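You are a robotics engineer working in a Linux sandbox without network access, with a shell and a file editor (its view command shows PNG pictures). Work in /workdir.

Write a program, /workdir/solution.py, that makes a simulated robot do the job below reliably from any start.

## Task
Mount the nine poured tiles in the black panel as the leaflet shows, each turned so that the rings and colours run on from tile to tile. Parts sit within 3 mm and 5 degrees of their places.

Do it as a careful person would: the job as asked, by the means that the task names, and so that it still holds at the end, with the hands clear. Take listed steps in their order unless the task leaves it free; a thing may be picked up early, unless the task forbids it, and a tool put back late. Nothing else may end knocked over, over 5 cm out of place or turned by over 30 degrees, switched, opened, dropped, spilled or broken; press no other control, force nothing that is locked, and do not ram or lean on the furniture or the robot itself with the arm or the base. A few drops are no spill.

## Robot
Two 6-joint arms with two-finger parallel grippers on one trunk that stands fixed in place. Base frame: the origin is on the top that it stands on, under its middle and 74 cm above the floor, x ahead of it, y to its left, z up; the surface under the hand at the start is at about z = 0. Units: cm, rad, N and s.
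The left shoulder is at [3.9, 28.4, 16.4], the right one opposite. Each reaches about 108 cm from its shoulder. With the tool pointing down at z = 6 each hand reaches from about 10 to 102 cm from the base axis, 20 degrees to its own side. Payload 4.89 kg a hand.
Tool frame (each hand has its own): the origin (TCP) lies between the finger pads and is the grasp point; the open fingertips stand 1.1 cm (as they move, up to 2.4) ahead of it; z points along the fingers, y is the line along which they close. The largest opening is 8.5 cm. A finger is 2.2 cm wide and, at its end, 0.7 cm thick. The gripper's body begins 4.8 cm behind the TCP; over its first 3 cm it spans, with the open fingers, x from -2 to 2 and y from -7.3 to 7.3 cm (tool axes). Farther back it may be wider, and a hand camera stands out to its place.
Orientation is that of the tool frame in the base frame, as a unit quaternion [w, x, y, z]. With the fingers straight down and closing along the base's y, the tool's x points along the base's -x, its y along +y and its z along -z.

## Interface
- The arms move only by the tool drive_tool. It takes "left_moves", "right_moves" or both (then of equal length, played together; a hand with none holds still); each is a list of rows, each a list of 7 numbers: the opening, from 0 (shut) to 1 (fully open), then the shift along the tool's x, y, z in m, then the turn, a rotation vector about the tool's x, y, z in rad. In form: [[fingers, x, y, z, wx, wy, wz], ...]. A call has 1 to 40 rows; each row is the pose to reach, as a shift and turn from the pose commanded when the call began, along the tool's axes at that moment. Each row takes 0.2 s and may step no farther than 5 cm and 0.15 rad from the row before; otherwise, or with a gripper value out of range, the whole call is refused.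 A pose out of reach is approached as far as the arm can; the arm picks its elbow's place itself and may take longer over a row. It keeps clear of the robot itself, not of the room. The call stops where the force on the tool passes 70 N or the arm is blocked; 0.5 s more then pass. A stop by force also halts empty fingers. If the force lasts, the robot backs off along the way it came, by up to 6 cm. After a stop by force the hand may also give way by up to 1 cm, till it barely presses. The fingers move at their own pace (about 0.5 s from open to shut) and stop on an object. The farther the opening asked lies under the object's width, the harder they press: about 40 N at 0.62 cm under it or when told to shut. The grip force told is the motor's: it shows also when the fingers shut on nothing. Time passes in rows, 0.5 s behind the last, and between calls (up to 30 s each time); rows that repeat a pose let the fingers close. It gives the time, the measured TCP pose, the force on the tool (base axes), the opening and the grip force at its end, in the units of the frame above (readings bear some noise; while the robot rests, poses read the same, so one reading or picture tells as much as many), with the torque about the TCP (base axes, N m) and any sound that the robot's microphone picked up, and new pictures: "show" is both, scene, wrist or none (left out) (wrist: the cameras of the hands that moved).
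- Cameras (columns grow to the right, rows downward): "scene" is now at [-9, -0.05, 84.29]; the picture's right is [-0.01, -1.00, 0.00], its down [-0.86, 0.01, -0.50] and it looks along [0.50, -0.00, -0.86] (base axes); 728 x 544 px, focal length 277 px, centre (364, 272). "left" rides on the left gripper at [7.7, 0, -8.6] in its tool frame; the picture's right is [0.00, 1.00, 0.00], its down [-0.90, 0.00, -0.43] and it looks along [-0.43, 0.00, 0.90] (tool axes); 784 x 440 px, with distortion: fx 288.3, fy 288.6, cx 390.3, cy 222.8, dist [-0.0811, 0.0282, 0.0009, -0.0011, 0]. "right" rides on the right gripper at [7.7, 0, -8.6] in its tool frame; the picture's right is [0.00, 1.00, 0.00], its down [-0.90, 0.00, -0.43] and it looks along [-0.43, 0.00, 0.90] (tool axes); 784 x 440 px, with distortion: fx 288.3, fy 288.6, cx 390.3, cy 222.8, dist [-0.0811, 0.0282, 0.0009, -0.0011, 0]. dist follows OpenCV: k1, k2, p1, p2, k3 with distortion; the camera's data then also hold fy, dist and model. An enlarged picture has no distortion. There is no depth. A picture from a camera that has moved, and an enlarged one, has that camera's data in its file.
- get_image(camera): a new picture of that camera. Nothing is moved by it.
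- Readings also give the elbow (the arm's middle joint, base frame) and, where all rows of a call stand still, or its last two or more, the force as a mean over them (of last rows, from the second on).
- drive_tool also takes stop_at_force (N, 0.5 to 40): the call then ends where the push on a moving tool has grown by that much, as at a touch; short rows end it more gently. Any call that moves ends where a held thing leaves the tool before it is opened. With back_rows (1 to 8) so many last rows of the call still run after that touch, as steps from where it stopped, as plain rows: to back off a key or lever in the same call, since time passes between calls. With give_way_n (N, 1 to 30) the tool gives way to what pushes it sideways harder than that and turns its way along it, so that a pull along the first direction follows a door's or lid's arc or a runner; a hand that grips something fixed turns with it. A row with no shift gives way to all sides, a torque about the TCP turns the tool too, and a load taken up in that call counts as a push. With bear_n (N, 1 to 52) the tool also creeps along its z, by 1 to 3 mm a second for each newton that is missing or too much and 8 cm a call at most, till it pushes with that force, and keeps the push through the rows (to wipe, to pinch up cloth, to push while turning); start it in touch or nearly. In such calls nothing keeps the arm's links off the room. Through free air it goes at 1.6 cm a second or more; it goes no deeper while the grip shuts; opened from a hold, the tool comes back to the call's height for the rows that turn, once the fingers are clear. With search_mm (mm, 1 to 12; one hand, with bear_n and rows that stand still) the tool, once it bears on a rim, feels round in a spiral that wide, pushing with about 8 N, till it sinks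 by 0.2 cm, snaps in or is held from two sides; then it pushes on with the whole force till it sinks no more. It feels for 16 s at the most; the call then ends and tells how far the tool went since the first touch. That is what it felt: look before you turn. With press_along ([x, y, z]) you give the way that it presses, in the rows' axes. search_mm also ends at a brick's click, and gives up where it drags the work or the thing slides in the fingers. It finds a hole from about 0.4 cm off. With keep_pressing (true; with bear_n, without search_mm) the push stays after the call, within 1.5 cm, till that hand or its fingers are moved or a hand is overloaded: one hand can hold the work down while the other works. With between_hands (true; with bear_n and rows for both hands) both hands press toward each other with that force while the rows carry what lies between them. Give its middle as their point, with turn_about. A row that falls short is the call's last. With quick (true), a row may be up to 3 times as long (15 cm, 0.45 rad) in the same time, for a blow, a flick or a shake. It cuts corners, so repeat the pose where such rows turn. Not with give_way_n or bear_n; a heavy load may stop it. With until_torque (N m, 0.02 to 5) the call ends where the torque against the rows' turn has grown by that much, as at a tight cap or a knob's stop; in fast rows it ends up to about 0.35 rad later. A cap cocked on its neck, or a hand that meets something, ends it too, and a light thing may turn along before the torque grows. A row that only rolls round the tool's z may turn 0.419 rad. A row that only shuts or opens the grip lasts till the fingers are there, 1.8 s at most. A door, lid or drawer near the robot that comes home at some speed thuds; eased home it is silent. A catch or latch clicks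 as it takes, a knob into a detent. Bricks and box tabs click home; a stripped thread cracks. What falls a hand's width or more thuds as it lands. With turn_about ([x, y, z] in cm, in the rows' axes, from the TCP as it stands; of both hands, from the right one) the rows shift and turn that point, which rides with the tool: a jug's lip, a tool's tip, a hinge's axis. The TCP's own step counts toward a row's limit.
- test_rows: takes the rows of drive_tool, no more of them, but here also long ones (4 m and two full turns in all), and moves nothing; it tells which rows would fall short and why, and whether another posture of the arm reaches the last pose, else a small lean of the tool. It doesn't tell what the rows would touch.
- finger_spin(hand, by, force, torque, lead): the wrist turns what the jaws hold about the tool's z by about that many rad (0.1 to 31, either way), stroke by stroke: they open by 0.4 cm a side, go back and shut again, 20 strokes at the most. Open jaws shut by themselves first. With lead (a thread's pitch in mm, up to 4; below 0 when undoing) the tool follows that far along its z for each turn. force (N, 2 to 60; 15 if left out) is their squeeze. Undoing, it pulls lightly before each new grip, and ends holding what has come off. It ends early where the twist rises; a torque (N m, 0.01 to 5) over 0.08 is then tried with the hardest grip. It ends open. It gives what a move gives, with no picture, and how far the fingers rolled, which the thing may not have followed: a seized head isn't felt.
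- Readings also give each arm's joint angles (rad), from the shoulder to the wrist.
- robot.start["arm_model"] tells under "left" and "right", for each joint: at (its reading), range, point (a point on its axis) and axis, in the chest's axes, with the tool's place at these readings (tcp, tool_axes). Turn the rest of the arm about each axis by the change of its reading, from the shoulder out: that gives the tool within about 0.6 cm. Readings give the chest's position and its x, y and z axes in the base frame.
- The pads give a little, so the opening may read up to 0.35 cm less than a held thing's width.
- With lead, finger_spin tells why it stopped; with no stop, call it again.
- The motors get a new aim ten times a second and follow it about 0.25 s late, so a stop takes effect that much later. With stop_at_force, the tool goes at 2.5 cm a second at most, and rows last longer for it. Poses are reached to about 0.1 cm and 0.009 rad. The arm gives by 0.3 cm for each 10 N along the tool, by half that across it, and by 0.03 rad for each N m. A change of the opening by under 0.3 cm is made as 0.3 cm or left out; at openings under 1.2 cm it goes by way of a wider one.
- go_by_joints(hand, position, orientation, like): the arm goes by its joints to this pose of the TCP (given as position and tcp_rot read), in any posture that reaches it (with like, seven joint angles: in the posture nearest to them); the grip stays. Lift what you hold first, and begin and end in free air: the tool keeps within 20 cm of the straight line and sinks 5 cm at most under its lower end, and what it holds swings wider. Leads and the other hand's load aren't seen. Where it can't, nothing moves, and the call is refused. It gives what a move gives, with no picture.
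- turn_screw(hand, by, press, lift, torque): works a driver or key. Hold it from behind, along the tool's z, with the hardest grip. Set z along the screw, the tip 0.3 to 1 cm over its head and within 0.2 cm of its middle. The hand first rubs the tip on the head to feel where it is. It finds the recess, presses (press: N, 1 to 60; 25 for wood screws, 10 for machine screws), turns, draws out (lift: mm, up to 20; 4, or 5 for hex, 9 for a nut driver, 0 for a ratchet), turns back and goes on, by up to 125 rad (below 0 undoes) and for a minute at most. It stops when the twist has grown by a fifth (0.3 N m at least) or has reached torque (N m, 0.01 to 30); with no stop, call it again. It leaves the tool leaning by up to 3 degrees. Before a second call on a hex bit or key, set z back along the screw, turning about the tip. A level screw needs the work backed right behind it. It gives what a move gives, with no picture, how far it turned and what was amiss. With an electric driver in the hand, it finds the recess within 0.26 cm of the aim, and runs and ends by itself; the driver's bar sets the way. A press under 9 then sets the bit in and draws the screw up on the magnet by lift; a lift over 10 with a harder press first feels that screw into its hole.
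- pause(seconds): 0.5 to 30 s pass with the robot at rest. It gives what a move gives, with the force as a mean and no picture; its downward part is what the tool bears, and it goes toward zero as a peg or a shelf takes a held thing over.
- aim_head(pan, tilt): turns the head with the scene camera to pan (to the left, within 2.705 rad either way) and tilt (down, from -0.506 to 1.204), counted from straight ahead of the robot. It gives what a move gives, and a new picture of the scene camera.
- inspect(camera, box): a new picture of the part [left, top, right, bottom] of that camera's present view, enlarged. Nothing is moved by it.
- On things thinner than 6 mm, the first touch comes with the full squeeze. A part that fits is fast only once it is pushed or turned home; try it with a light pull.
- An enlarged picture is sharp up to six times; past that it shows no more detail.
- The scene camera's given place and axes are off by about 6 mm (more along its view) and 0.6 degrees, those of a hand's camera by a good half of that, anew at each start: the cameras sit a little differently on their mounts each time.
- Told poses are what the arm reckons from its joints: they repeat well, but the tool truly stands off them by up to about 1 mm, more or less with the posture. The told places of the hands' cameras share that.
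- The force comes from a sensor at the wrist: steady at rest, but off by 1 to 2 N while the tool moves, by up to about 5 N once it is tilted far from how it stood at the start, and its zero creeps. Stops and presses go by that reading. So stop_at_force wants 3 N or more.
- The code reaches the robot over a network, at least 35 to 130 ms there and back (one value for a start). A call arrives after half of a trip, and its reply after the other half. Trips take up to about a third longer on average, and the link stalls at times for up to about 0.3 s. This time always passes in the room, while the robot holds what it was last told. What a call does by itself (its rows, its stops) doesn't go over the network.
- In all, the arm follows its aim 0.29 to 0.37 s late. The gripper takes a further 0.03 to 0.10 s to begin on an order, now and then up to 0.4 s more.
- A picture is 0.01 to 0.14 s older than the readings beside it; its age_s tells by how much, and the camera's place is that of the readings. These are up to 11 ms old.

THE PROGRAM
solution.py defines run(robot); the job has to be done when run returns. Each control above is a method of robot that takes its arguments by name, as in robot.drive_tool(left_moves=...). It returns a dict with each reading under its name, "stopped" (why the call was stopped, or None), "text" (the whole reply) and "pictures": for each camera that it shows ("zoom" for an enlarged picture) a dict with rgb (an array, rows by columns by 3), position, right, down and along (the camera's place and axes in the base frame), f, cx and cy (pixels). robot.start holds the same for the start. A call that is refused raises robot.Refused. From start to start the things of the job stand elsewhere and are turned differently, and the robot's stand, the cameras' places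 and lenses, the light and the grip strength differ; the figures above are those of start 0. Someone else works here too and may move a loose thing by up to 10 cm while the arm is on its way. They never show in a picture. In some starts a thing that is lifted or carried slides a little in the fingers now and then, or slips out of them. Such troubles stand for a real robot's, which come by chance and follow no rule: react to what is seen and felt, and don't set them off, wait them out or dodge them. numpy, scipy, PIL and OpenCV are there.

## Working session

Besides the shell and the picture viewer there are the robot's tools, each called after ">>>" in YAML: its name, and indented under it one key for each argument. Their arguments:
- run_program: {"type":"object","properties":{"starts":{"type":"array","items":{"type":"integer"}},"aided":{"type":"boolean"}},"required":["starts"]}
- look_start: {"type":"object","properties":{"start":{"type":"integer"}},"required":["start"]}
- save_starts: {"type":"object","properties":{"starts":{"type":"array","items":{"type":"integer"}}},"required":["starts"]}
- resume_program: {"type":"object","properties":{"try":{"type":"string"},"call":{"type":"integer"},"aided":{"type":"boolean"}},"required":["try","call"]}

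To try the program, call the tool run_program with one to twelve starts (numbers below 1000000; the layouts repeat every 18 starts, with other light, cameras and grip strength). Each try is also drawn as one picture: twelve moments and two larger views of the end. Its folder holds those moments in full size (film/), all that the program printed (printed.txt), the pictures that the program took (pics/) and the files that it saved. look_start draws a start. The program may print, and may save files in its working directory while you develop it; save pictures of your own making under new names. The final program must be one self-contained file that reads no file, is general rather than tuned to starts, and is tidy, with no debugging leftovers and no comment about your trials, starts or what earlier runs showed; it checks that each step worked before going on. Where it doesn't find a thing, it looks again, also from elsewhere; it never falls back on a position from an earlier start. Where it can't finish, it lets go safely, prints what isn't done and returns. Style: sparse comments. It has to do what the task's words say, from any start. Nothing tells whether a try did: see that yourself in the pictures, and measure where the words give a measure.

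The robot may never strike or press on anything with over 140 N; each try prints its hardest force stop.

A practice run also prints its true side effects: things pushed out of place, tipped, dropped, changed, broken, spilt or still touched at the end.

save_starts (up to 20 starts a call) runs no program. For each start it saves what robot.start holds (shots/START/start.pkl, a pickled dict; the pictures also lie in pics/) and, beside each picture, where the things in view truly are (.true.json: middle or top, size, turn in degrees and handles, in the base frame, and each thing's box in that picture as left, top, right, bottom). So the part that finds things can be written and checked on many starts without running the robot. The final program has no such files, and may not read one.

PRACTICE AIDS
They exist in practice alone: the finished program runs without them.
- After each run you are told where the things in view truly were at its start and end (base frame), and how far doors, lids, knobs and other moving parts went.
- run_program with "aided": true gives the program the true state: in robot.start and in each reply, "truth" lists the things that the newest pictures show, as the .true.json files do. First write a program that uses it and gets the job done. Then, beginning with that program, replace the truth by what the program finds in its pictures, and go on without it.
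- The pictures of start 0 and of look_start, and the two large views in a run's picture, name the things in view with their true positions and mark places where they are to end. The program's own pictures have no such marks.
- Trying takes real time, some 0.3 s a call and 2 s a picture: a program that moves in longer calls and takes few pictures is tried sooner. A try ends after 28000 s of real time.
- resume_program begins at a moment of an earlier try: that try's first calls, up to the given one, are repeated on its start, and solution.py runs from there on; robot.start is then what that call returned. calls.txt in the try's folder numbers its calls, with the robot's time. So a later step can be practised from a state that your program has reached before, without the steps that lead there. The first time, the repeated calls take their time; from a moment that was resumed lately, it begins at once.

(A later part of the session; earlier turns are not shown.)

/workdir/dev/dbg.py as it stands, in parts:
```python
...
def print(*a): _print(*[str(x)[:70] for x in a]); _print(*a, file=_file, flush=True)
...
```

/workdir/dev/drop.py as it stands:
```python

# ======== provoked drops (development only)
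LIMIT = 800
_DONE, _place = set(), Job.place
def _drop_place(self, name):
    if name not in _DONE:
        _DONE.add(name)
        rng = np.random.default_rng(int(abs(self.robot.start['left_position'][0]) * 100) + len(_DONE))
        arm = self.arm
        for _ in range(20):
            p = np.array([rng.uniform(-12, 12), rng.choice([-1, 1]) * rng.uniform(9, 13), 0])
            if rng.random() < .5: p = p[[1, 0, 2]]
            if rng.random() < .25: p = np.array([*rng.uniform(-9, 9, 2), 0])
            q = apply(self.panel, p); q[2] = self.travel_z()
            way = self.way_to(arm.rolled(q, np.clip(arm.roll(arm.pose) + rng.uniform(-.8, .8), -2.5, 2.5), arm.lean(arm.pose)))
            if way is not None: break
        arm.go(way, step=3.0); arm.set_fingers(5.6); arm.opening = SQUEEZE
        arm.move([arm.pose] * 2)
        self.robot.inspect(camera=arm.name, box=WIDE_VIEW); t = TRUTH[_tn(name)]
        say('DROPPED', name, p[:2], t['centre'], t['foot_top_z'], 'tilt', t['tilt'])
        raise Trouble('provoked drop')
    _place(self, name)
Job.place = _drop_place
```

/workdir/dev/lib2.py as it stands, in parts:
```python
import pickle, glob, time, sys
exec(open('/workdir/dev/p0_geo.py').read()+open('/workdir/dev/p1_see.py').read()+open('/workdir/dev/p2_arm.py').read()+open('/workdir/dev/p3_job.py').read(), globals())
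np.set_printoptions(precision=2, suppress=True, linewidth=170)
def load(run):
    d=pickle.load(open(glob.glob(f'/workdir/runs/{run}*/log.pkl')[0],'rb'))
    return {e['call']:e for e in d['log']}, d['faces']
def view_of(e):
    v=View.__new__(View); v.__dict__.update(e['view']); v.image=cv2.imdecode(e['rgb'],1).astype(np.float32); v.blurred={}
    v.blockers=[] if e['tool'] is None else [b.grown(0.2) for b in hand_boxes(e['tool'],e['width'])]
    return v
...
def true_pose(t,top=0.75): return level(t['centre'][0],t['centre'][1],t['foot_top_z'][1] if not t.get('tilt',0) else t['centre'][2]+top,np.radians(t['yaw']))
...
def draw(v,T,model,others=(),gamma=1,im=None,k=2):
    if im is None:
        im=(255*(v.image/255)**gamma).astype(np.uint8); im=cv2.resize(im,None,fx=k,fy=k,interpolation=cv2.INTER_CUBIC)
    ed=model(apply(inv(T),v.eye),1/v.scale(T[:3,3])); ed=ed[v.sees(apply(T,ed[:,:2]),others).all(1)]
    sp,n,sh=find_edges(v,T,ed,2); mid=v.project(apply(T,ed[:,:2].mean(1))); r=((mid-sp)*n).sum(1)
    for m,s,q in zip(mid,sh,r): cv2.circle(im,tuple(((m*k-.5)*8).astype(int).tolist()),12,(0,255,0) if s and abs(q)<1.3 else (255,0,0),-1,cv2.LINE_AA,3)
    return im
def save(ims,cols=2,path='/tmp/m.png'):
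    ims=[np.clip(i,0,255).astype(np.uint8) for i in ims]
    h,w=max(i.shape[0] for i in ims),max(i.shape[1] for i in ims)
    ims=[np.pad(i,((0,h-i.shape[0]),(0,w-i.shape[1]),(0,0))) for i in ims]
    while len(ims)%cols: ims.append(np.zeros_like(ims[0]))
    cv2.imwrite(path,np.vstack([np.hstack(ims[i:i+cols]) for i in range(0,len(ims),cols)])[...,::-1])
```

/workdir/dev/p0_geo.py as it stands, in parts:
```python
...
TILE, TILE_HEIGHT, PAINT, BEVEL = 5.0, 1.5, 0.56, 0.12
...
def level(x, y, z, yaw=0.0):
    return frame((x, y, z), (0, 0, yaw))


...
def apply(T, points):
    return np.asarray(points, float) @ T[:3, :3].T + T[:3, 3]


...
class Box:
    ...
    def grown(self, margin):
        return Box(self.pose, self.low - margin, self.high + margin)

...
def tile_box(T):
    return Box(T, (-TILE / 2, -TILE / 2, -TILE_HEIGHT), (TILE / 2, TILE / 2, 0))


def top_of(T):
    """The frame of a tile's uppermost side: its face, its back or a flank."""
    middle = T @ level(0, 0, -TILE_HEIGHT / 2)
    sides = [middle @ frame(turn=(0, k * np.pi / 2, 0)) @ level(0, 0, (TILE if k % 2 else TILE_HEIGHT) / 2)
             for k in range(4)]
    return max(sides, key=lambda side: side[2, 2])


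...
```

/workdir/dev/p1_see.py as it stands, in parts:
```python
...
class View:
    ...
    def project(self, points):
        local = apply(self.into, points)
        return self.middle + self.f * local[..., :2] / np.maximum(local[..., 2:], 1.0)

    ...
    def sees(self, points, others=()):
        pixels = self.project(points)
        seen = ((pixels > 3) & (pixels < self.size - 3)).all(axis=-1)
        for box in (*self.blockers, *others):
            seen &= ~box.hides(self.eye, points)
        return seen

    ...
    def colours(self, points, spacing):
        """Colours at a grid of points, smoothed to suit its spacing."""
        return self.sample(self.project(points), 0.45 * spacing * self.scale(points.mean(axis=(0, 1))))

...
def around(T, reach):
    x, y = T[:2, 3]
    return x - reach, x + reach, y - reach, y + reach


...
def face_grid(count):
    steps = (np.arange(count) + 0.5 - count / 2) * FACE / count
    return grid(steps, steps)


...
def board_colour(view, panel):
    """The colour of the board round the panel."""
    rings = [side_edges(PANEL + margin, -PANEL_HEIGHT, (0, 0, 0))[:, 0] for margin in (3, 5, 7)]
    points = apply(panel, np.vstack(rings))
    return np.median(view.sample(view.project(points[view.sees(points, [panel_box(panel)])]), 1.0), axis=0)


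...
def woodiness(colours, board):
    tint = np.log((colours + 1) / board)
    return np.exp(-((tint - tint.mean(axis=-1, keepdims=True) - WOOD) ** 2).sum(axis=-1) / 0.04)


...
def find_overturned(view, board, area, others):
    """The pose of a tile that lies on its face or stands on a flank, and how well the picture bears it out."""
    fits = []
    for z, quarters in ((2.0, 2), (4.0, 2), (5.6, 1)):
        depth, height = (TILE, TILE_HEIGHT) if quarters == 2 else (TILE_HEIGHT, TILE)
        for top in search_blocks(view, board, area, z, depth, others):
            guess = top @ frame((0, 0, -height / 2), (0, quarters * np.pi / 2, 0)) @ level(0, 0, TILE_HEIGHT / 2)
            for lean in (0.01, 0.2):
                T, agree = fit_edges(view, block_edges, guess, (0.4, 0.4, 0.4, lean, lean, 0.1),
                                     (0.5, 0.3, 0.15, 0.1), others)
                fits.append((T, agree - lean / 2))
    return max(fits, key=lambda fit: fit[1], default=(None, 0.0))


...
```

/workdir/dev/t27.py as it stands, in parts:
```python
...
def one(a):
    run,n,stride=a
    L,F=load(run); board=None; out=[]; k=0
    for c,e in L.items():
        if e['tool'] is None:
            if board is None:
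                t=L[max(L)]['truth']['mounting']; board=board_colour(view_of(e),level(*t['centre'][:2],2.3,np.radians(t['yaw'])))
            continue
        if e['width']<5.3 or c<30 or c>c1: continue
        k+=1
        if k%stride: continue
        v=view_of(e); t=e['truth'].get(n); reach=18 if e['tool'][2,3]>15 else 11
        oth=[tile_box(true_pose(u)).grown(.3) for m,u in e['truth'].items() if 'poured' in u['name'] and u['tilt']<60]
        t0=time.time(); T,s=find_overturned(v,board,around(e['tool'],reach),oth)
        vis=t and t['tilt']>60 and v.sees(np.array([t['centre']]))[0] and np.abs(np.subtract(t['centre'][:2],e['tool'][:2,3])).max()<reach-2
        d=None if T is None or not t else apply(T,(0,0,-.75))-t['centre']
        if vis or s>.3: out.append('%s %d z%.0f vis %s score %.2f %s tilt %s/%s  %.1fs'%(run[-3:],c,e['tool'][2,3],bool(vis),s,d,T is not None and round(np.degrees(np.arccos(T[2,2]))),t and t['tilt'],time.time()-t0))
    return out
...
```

```bash
cd /workdir/dev; python3 - <<'E'
s=open('p1_see.py').read()
s=s.replace('''                fits.append((T, agree - lean / 2))
''','''                points = apply(top_of(T), face_grid(12) * (depth / TILE, 1, 1))
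                wood = (woodiness(view.colours(points, 0.3), board) * view.sees(points, others)).mean()
                fits.append((T, (agree - lean / 2) * min(1.0, wood / (0.8 if quarters == 2 else 0.5))))
''')
open('p1_see.py','w').write(s)
s=open('t27.py').read()
s=s.replace("if e['width']<5.3 or c<30","if 4.7<e['width']<5.3 or c<30").replace("if vis or s>.3:","if vis or s>.45:")
open('t27.py','w').write(s)
E
OMP_NUM_THREADS=1 python3 t27.py | cut -c1-75 | head -60
```

```text
200 78 z17 vis False score 0.52 [-15.71  28.39   1.33] tilt 90/0  3.0s
200 115 z17 vis False score 0.56 [28.87 29.91  1.82] tilt 89/0  3.1s
200 138 z8 vis False score 0.64 [25.82 52.21  1.8 ] tilt 93/0  1.7s
200 171 z8 vis False score 0.51 [ 4.89 23.98  1.27] tilt 98/0  1.7s
200 187 z17 vis False score 0.54 [29.32 30.42  1.5 ] tilt 90/0  3.1s
200 223 z17 vis False score 0.45 [27.71 43.67  1.87] tilt 90/0  3.1s
200 243 z8 vis False score 0.48 [-1.33 23.58  1.35] tilt 72/0  1.8s
200 259 z17 vis True score 0.82 [ 0.2  -0.1  -0.57] tilt 166/180  4.0s
200 275 z17 vis False score 0.71 [-22.86  -7.63   1.57] tilt 180/180  5.1s
200 278 z17 vis True score 0.99 [-0.16  0.14  0.09] tilt 180/180  5.1s
200 297 z17 vis True score 0.87 [-0.23  0.41  0.15] tilt 180/180  5.1s
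200 300 z17 vis True score 0.99 [-0.47  0.06  0.03] tilt 180/180  4.8s
200 303 z17 vis False score 0.45 [-23.54  -8.74   1.62] tilt 90/180  4.9s
200 306 z17 vis False score 0.58 [-23.02  -1.41   1.88] tilt 83/180  4.8s
200 319 z17 vis False score 0.75 [-22.88  -7.65   1.57] tilt 180/180  5.0s
201 98 z8 vis False score 0.84 [-11.07  22.53   1.65] tilt 102/0  3.2s
201 186 z17 vis False score 0.52 [-21.07  32.03   1.81] tilt 90/0  2.9s
201 189 z8 vis False score 0.46 [-10.73  22.62   1.88] tilt 107/0  1.7s
201 222 z17 vis True score 0.92 [ 0.09 -0.13  0.13] tilt 180/180  3.0s
201 238 z17 vis False score 0.67 [0.42 0.21 0.22] tilt 162/180  3.1s
201 244 z17 vis True score 0.63 [0.34 1.86 2.83] tilt 179/180  3.1s
201 250 z17 vis True score 0.99 [ 0.04 -0.05  0.09] tilt 180/180  3.0s
201 260 z17 vis False score 0.46 [6.16 4.62 2.29] tilt 90/180  3.1s
201 263 z17 vis False score 0.49 [11.51  8.91  2.27] tilt 90/180  3.0s
201 266 z17 vis True score 0.28 [ 2.93 17.3   2.13] tilt 90/180  2.8s
201 269 z17 vis False score 0.57 [ 0.75 -0.67  0.37] tilt 180/180  3.0s
201 273 z17 vis False score 0.46 [ 31.2  -30.74   2.48] tilt 87/180  2.9s
201 281 z17 vis False score 0.47 [1.02 0.7  0.  ] tilt 180/180  3.0s
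201 287 z17 vis False score 0.51 [11.43 14.4   2.03] tilt 68/180  3.0s
201 290 z17 vis False score 0.49 [-8.1  11.26  2.38] tilt 90/180  3.3s
201 293 z17 vis False score 0.78 [30.6  47.22  2.27] tilt 77/180  3.9s
201 301 z17 vis False score 0.49 [10.02  8.92  3.02] tilt 92/180  3.4s
202 44 z8 vis False score 0.57 [-15.33   5.46   1.89] tilt 102/0  3.2s
202 121 z17 vis False score 0.53 [-5.47 -0.85  1.89] tilt 90/0  5.1s
202 124 z17 vis False score 0.47 [-11.69  20.03   1.27] tilt 90/0  4.8s
202 147 z17 vis False score 0.62 [15.75 21.58  1.71] tilt 90/0  5.2s
202 167 z8 vis False score 0.45 [ 9.5  15.71  2.92] tilt 112/0  3.5s
202 183 z17 vis False score 0.48 [ 9.11 10.3   1.9 ] tilt 90/0  4.1s
202 203 z8 vis False score 0.48 [-6.23 14.1   1.65] tilt 98/0  1.8s
202 206 z8 vis False score 0.51 [-7.96  2.61  1.76] tilt 89/0  1.9s
202 219 z17 vis True score 0.43 [-0.42  0.54 -0.51] tilt 90/86  3.0s
202 235 z17 vis False score 0.51 [-2.69  1.39 -0.82] tilt 90/86  3.1s
202 238 z17 vis True score 0.58 [-2.74  2.02 -1.23] tilt 90/86  5.0s
202 241 z17 vis False score 0.60 [-3.41  3.8  -1.  ] tilt 90/86  5.3s
202 244 z17 vis True score 0.57 [-0.17  1.26 -0.5 ] tilt 93/86  5.3s
202 255 z17 vis True score 0.62 [-7.5  13.68 -0.3 ] tilt 93/86  5.1s
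202 258 z17 vis False score 0.70 [-0.64 -1.29 -1.26] tilt 91/86  3.9s
202 266 z17 vis False score 0.45 [-2.91  2.17 -1.34] tilt 69/86  2.8s
202 286 z17 vis True score 0.58 [-0.1   0.63 -1.07] tilt 87/86  2.8s
202 306 z17 vis False score 0.53 [-2.63  0.39 -1.32] tilt 88/86  3.0s
202 309 z17 vis True score 0.55 [-2.76  2.09 -1.16] tilt 90/86  2.8s
202 312 z17 vis False score 0.48 [-3.13  3.35 -1.02] tilt 90/86  3.0s
202 315 z17 vis True score 0.59 [-0.23  1.12 -1.08] tilt 90/86  3.0s
202 318 z17 vis False score 0.49 [ 0.59  1.03 -0.96] tilt 90/86  3.4s
203 77 z17 vis False score 0.48 [18.55  4.46  1.87] tilt 93/0  3.4s
203 97 z8 vis False score 0.65 [ 5.12 24.27  2.04] tilt 85/0  2.2s
203 169 z8 vis False score 0.58 [ 9.1  19.81  1.82] tilt 90/0  1.7s
203 185 z8 vis False score 0.48 [26.73 29.14  1.15] tilt 106/0  1.9s
203 202 z8 vis False score 0.49 [ 2.41 25.2   1.4 ] tilt 90/0  1.7s
203 254 z17 vis True score 0.99 [-0.04 -0.01  0.12] tilt 180/180  2.9s
```

```bash
cd /workdir/dev; cat > t28.py <<'E'
from lib2 import *
ims=[]; cache={}
for a in sys.argv[1:]:
    run,c=a.split(':'); run='021_start'+run if len(run)==3 else run
    if run not in cache: cache[run]=load(run)
    L,F=cache[run]; e=L[int(c)]; t=L[max(L)]['truth']['mounting']
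    board=board_colour(view_of(L[min(L)]),level(*t['centre'][:2],2.3,np.radians(t['yaw'])))
    v=view_of(e); reach=18 if e['tool'][2,3]>15 else 11
    oth=[tile_box(true_pose(u)).grown(.3) for m,u in e['truth'].items() if 'poured' in u['name'] and u['tilt']<60]
    T,s=find_overturned(v,board,around(e['tool'],reach),oth)
    if T is None: print(a,None); continue
    print(a,'%.2f'%s,T[:3,3],np.degrees(np.arccos(T[2,2])).round())
    im=draw(v,T,block_edges,oth,k=1); x,y=v.project(apply(T,(0,0,-.75))).astype(int); im=np.pad(im,((200,200),(200,200),(0,0)))
    ims.append(im[y+75:y+325,x+75:x+325])
save(ims,cols=4)
E
python3 t28.py 200:138 200:275 200:115 201:98 201:293 201:244 201:266 202:147 202:219 202:258 202:238 200:259
```

```text
200:138 0.64 [46.77 27.49  3.16] 93.0
200:275 0.71 [20.74 -2.13  2.22] 180.0
200:115 0.56 [49.83  5.36  3.22] 89.0
201:98 0.84 [27.37 -0.6   2.88] 102.0
201:293 0.78 [45.09 37.85  3.24] 77.0
201:244 0.63 [14.84 -8.25  2.88] 179.0
201:266 0.28 [17.48  7.95  2.93] 90.0
202:147 0.62 [55.32  0.44  3.11] 90.0
202:219 0.43 [ 34.06 -13.64   3.6 ] 90.0
202:258 0.70 [ 33.84 -15.5    2.84] 91.0
202:238 0.58 [ 32.43 -11.64   2.88] 90.0
200:259 0.82 [43.93  5.28  0.1 ] 166.0
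```

View /tmp/m.png

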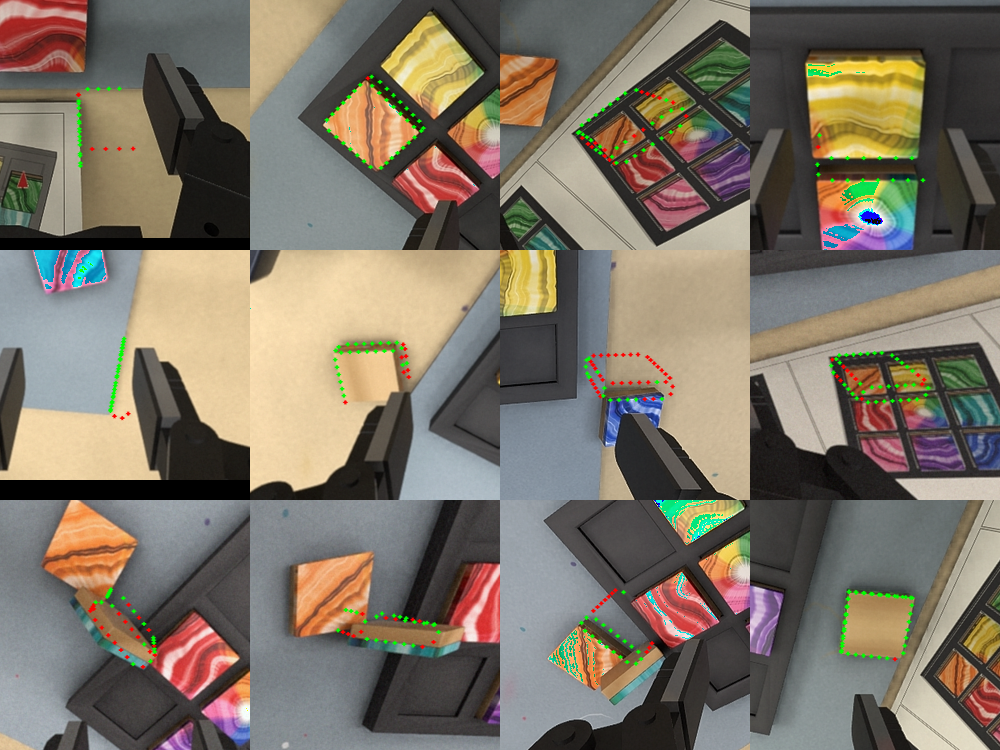

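```bash
cd /workdir/dev; ls; cat build.sh; wc -l p*.py dbg.py drop.py; cat p0_geo.py
```

```text
base.py
build.sh
dbg.py
drop.py
ex1.py
ex2.py
ex3.py
ex4.py
ex5.py
ex6.py
faces.pkl
lib.py
lib2.py
mont.py
mount.pkl
p0_geo.py
p1_see.py
p2_arm.py
p3_job.py
summ.py
t1.py
t10.py
t11.py
t12.py
t13.py
t14.py
t15.py
t16.py
t17.py
t18.py
t19.py
t2.py
t20.py
t21.py
t22.py
t23.py
t24.py
t25.py
t26.py
t27.py
t28.py
t3.py
t4.py
t5.py
t6.py
t7.py
t8.py
t9.py
#!/bin/bash
cd /workdir/dev
cat p0_geo.py p1_see.py p2_arm.py p3_job.py > ../solution.py
for extra in "$@"; do cat $extra >> ../solution.py; done
python3 -m py_compile ../solution.py && rm -rf ../__pycache__ && wc -l ../solution.py
  204 p0_geo.py
  451 p1_see.py
  142 p2_arm.py
  430 p3_job.py
   73 dbg.py
   23 drop.py
 1323 total
"""Mount nine poured tiles in the black panel, as the leaflet shows. Lengths are in cm."""
import collections
import copy
import functools
import itertools

import cv2
import numpy as np
from scipy.ndimage import gaussian_filter1d
from scipy.optimize import least_squares
from scipy.spatial.transform import Rotation

TILE, TILE_HEIGHT, PAINT, BEVEL = 5.0, 1.5, 0.56, 0.12
PANEL, PANEL_HEIGHT, PANEL_TOP = 21.2, 1.7, 2.3
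PITCH, POCKET, POCKET_DEPTH, CHAMFER = 6.4, 5.13, 0.5, 0.09
# A level tile's top: on the table, on the board, in a pocket, on the ribs, on a mounted tile.
REST_HEIGHTS = (1.5, 2.1, 3.3, 3.8, 4.8)
SEARCH_HEIGHTS = (2.0, 4.0)
SHEET_WIDTH, SHEET_LENGTH, SHEET_LEAN = 42.0, 30.3, np.radians(29.5)
# The leaflet's view from above: its middle on the sheet, and its side.
PLAN_MIDDLE, PLAN_SIDE = (12.55, 6.65), 10.25
PLAN_SCALE, PRINT_SHIFT = PLAN_SIDE / PANEL, (0.075, -0.08, 0)
FACE = 4.5
ALIKE, SURE = 0.68, 0.8
FAINT = 0.5
# The tint of a tile's bare wood against the board, as logarithms.
WOOD = (0.31, 0.04, -0.35)

# Row and column in the view from above, in the order of the leaflet's steps.
CELLS = {"centre": (1, 1), "yellow": (2, 1), "purple": (0, 1), "red": (1, 2), "teal": (1, 0),
         "orange": (2, 2), "green": (2, 0), "pink": (0, 2), "blue": (0, 0)}

FULL_OPENING = 8.5
SQUEEZE, RELEASE = 4.3, 5.4
GRIP_DEPTHS, GRIP_OPENINGS = (0.85, 0.7, 0.5), (6.4, 5.7)
# Shift along the tile and lean of the tool, in the order in which they are tried.
GRIP_STYLES = ([(0, 0)], [(1.3, 0), (-1.3, 0), (0, 0.2), (0, -0.2)], [(0, 0.4), (0, -0.4)])
TRAVEL_Z, LOOK_Z = 8.0, 17.0
TABLE = (-3, 62, -52, 52)
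NEAR_VIEW, WIDE_VIEW = [150, 40, 630, 400], [60, 0, 724, 375]


# ---------------------------------------------------------------- geometry

def frame(position=(0, 0, 0), turn=(0, 0, 0)):
    T = np.eye(4)
    T[:3, :3] = Rotation.from_rotvec(turn).as_matrix()
    T[:3, 3] = position
    return T


def level(x, y, z, yaw=0.0):
    return frame((x, y, z), (0, 0, yaw))


DOWN = frame(turn=(np.pi, 0, 0))
inv = np.linalg.inv


def apply(T, points):
    return np.asarray(points, float) @ T[:3, :3].T + T[:3, 3]


def nudged(T, step):
    """T shifted by step[:3] and turned about its origin by step[3:], along the base's axes."""
    out = frame(turn=step[3:]) @ T
    out[:3, 3] = T[:3, 3] + step[:3]
    return out


def raised(T, height):
    return level(0, 0, height) @ T


def yaw_of(T):
    return np.arctan2(T[1, 0], T[0, 0])


def tilt_of(T):
    return np.arccos(min(1.0, abs(T[2, 2])))


def wrap(angle, period=2 * np.pi):
    return (angle + period / 2) % period - period / 2


def turn_between(A, B):
    return Rotation.from_matrix(A[:3, :3].T @ B[:3, :3]).as_rotvec()


def distance(A, B):
    return np.linalg.norm(A[:3, 3] - B[:3, 3])


def square(side):
    return side / 2 * np.array([[-1, 1, 0], [1, 1, 0], [1, -1, 0], [-1, -1, 0.0]])


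def misplacement(A, B):
    """How far apart a tile's corners are in two poses."""
    return np.abs(apply(inv(A) @ B, square(TILE)) - square(TILE)).max()


def interpolate(start, poses, step, turn):
    out = []
    for goal in poses:
        rotation = turn_between(start, goal)
        count = int(max(1, np.ceil(distance(start, goal) / step), np.ceil(np.linalg.norm(rotation) / turn)))
        for share in np.arange(1, count + 1) / count:
            T = start @ frame(turn=share * rotation)
            T[:3, 3] += share * (goal[:3, 3] - start[:3, 3])
            out.append(T)
        start = goal
    return out


class Box:
    def __init__(self, pose, low, high):
        self.pose, self.into = pose, inv(pose)
        self.low, self.high = np.minimum(low, high), np.maximum(low, high)

    def gap(self, points):
        local = apply(self.into, points)
        out = np.maximum(self.low - local, local - self.high)
        return np.linalg.norm(np.maximum(out, 0), axis=-1) + np.minimum(out.max(axis=-1), 0)

    def hides(self, eye, points):
        start = apply(self.into, eye)
        ray = apply(self.into, points) - start + 1e-9
        a, b = (self.low - start) / ray, (self.high - start) / ray
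        enter, leave = np.minimum(a, b).max(axis=-1), np.maximum(a, b).min(axis=-1)
        return (enter < leave) & (enter < 1) & (leave > 0)

    def grown(self, margin):
        return Box(self.pose, self.low - margin, self.high + margin)

    def surface(self, spacing):
        axes = [np.linspace(a, b, int((b - a) / spacing) + 2) for a, b in zip(self.low, self.high)]
        grid = np.stack(np.meshgrid(*axes), axis=-1).reshape(-1, 3)
        return apply(self.pose, grid[((grid == self.low) | (grid == self.high)).any(axis=1)])


def tile_box(T):
    return Box(T, (-TILE / 2, -TILE / 2, -TILE_HEIGHT), (TILE / 2, TILE / 2, 0))


def top_of(T):
    """The frame of a tile's uppermost side: its face, its back or a flank."""
    middle = T @ level(0, 0, -TILE_HEIGHT / 2)
    sides = [middle @ frame(turn=(0, k * np.pi / 2, 0)) @ level(0, 0, (TILE if k % 2 else TILE_HEIGHT) / 2)
             for k in range(4)]
    return max(sides, key=lambda side: side[2, 2])


def panel_box(T):
    return Box(T, (-PANEL / 2, -PANEL / 2, -PANEL_HEIGHT), (PANEL / 2, PANEL / 2, 0))


def sheet_frame(foot):
    return foot @ frame(turn=(np.pi / 2 - SHEET_LEAN, 0, 0))


def leaflet_box(foot):
    return Box(sheet_frame(foot), (-SHEET_WIDTH / 2, 0, -18), (SHEET_WIDTH / 2, SHEET_LENGTH, 0))


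def seat(panel, name):
    row, column = CELLS[name]
    return panel @ level((column - 1) * PITCH, (1 - row) * PITCH, TILE_HEIGHT - POCKET_DEPTH)


def tips_ahead(opening):
    return np.interp(opening, (0, 5.0, 5.6, 6.5, 8.5), (2.41, 2.09, 1.97, 1.75, 1.09))


def finger_boxes(tool, opening):
    """Pads and their backs."""
    inner, tip = opening / 2, tips_ahead(opening)
    return [Box(tool, (-width, side * (inner + near), tip - 3.8), (width, side * (inner + far), tip - back))
            for side in (-1, 1) for width, near, far, back in ((1.1, 0, 0.72, 0), (0.9, 0.72, 1.45, 0.62))]


def hand_boxes(tool, opening):
    """Fingers, their links and the palm."""
    inner, tip = opening / 2, tips_ahead(opening)
    return finger_boxes(tool, opening) + [Box(tool, (-2, -4.4, -8.8), (2, 4.4, -4.8))] + [
        Box(tool, (-1.2, side * inner, -8.8), (1.2, side * (inner + far), tip - back))
        for side in (-1, 1) for far, back in ((1.6, 3.6), (4.4, 4.6))]


@functools.lru_cache
def hand_points(opening):
    """Points on the whole hand with its camera and wrist, in the tool's frame."""
    tool = np.eye(4)
    boxes = hand_boxes(tool, opening) + [Box(tool, (-5.8, -4.5, -31), (4.5, 4.5, -8.4)),
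                                         Box(tool, (4.5, -2, -13), (9.8, 2, -8.4))]
    return np.vstack([box.surface(0.35 if i < 4 else 2.0) for i, box in enumerate(boxes)])


def clearance(points, poses, boxes):
    cloud = np.vstack([apply(T, points) for T in poses])
    return min((box.gap(cloud).min() for box in boxes), default=np.inf)
```

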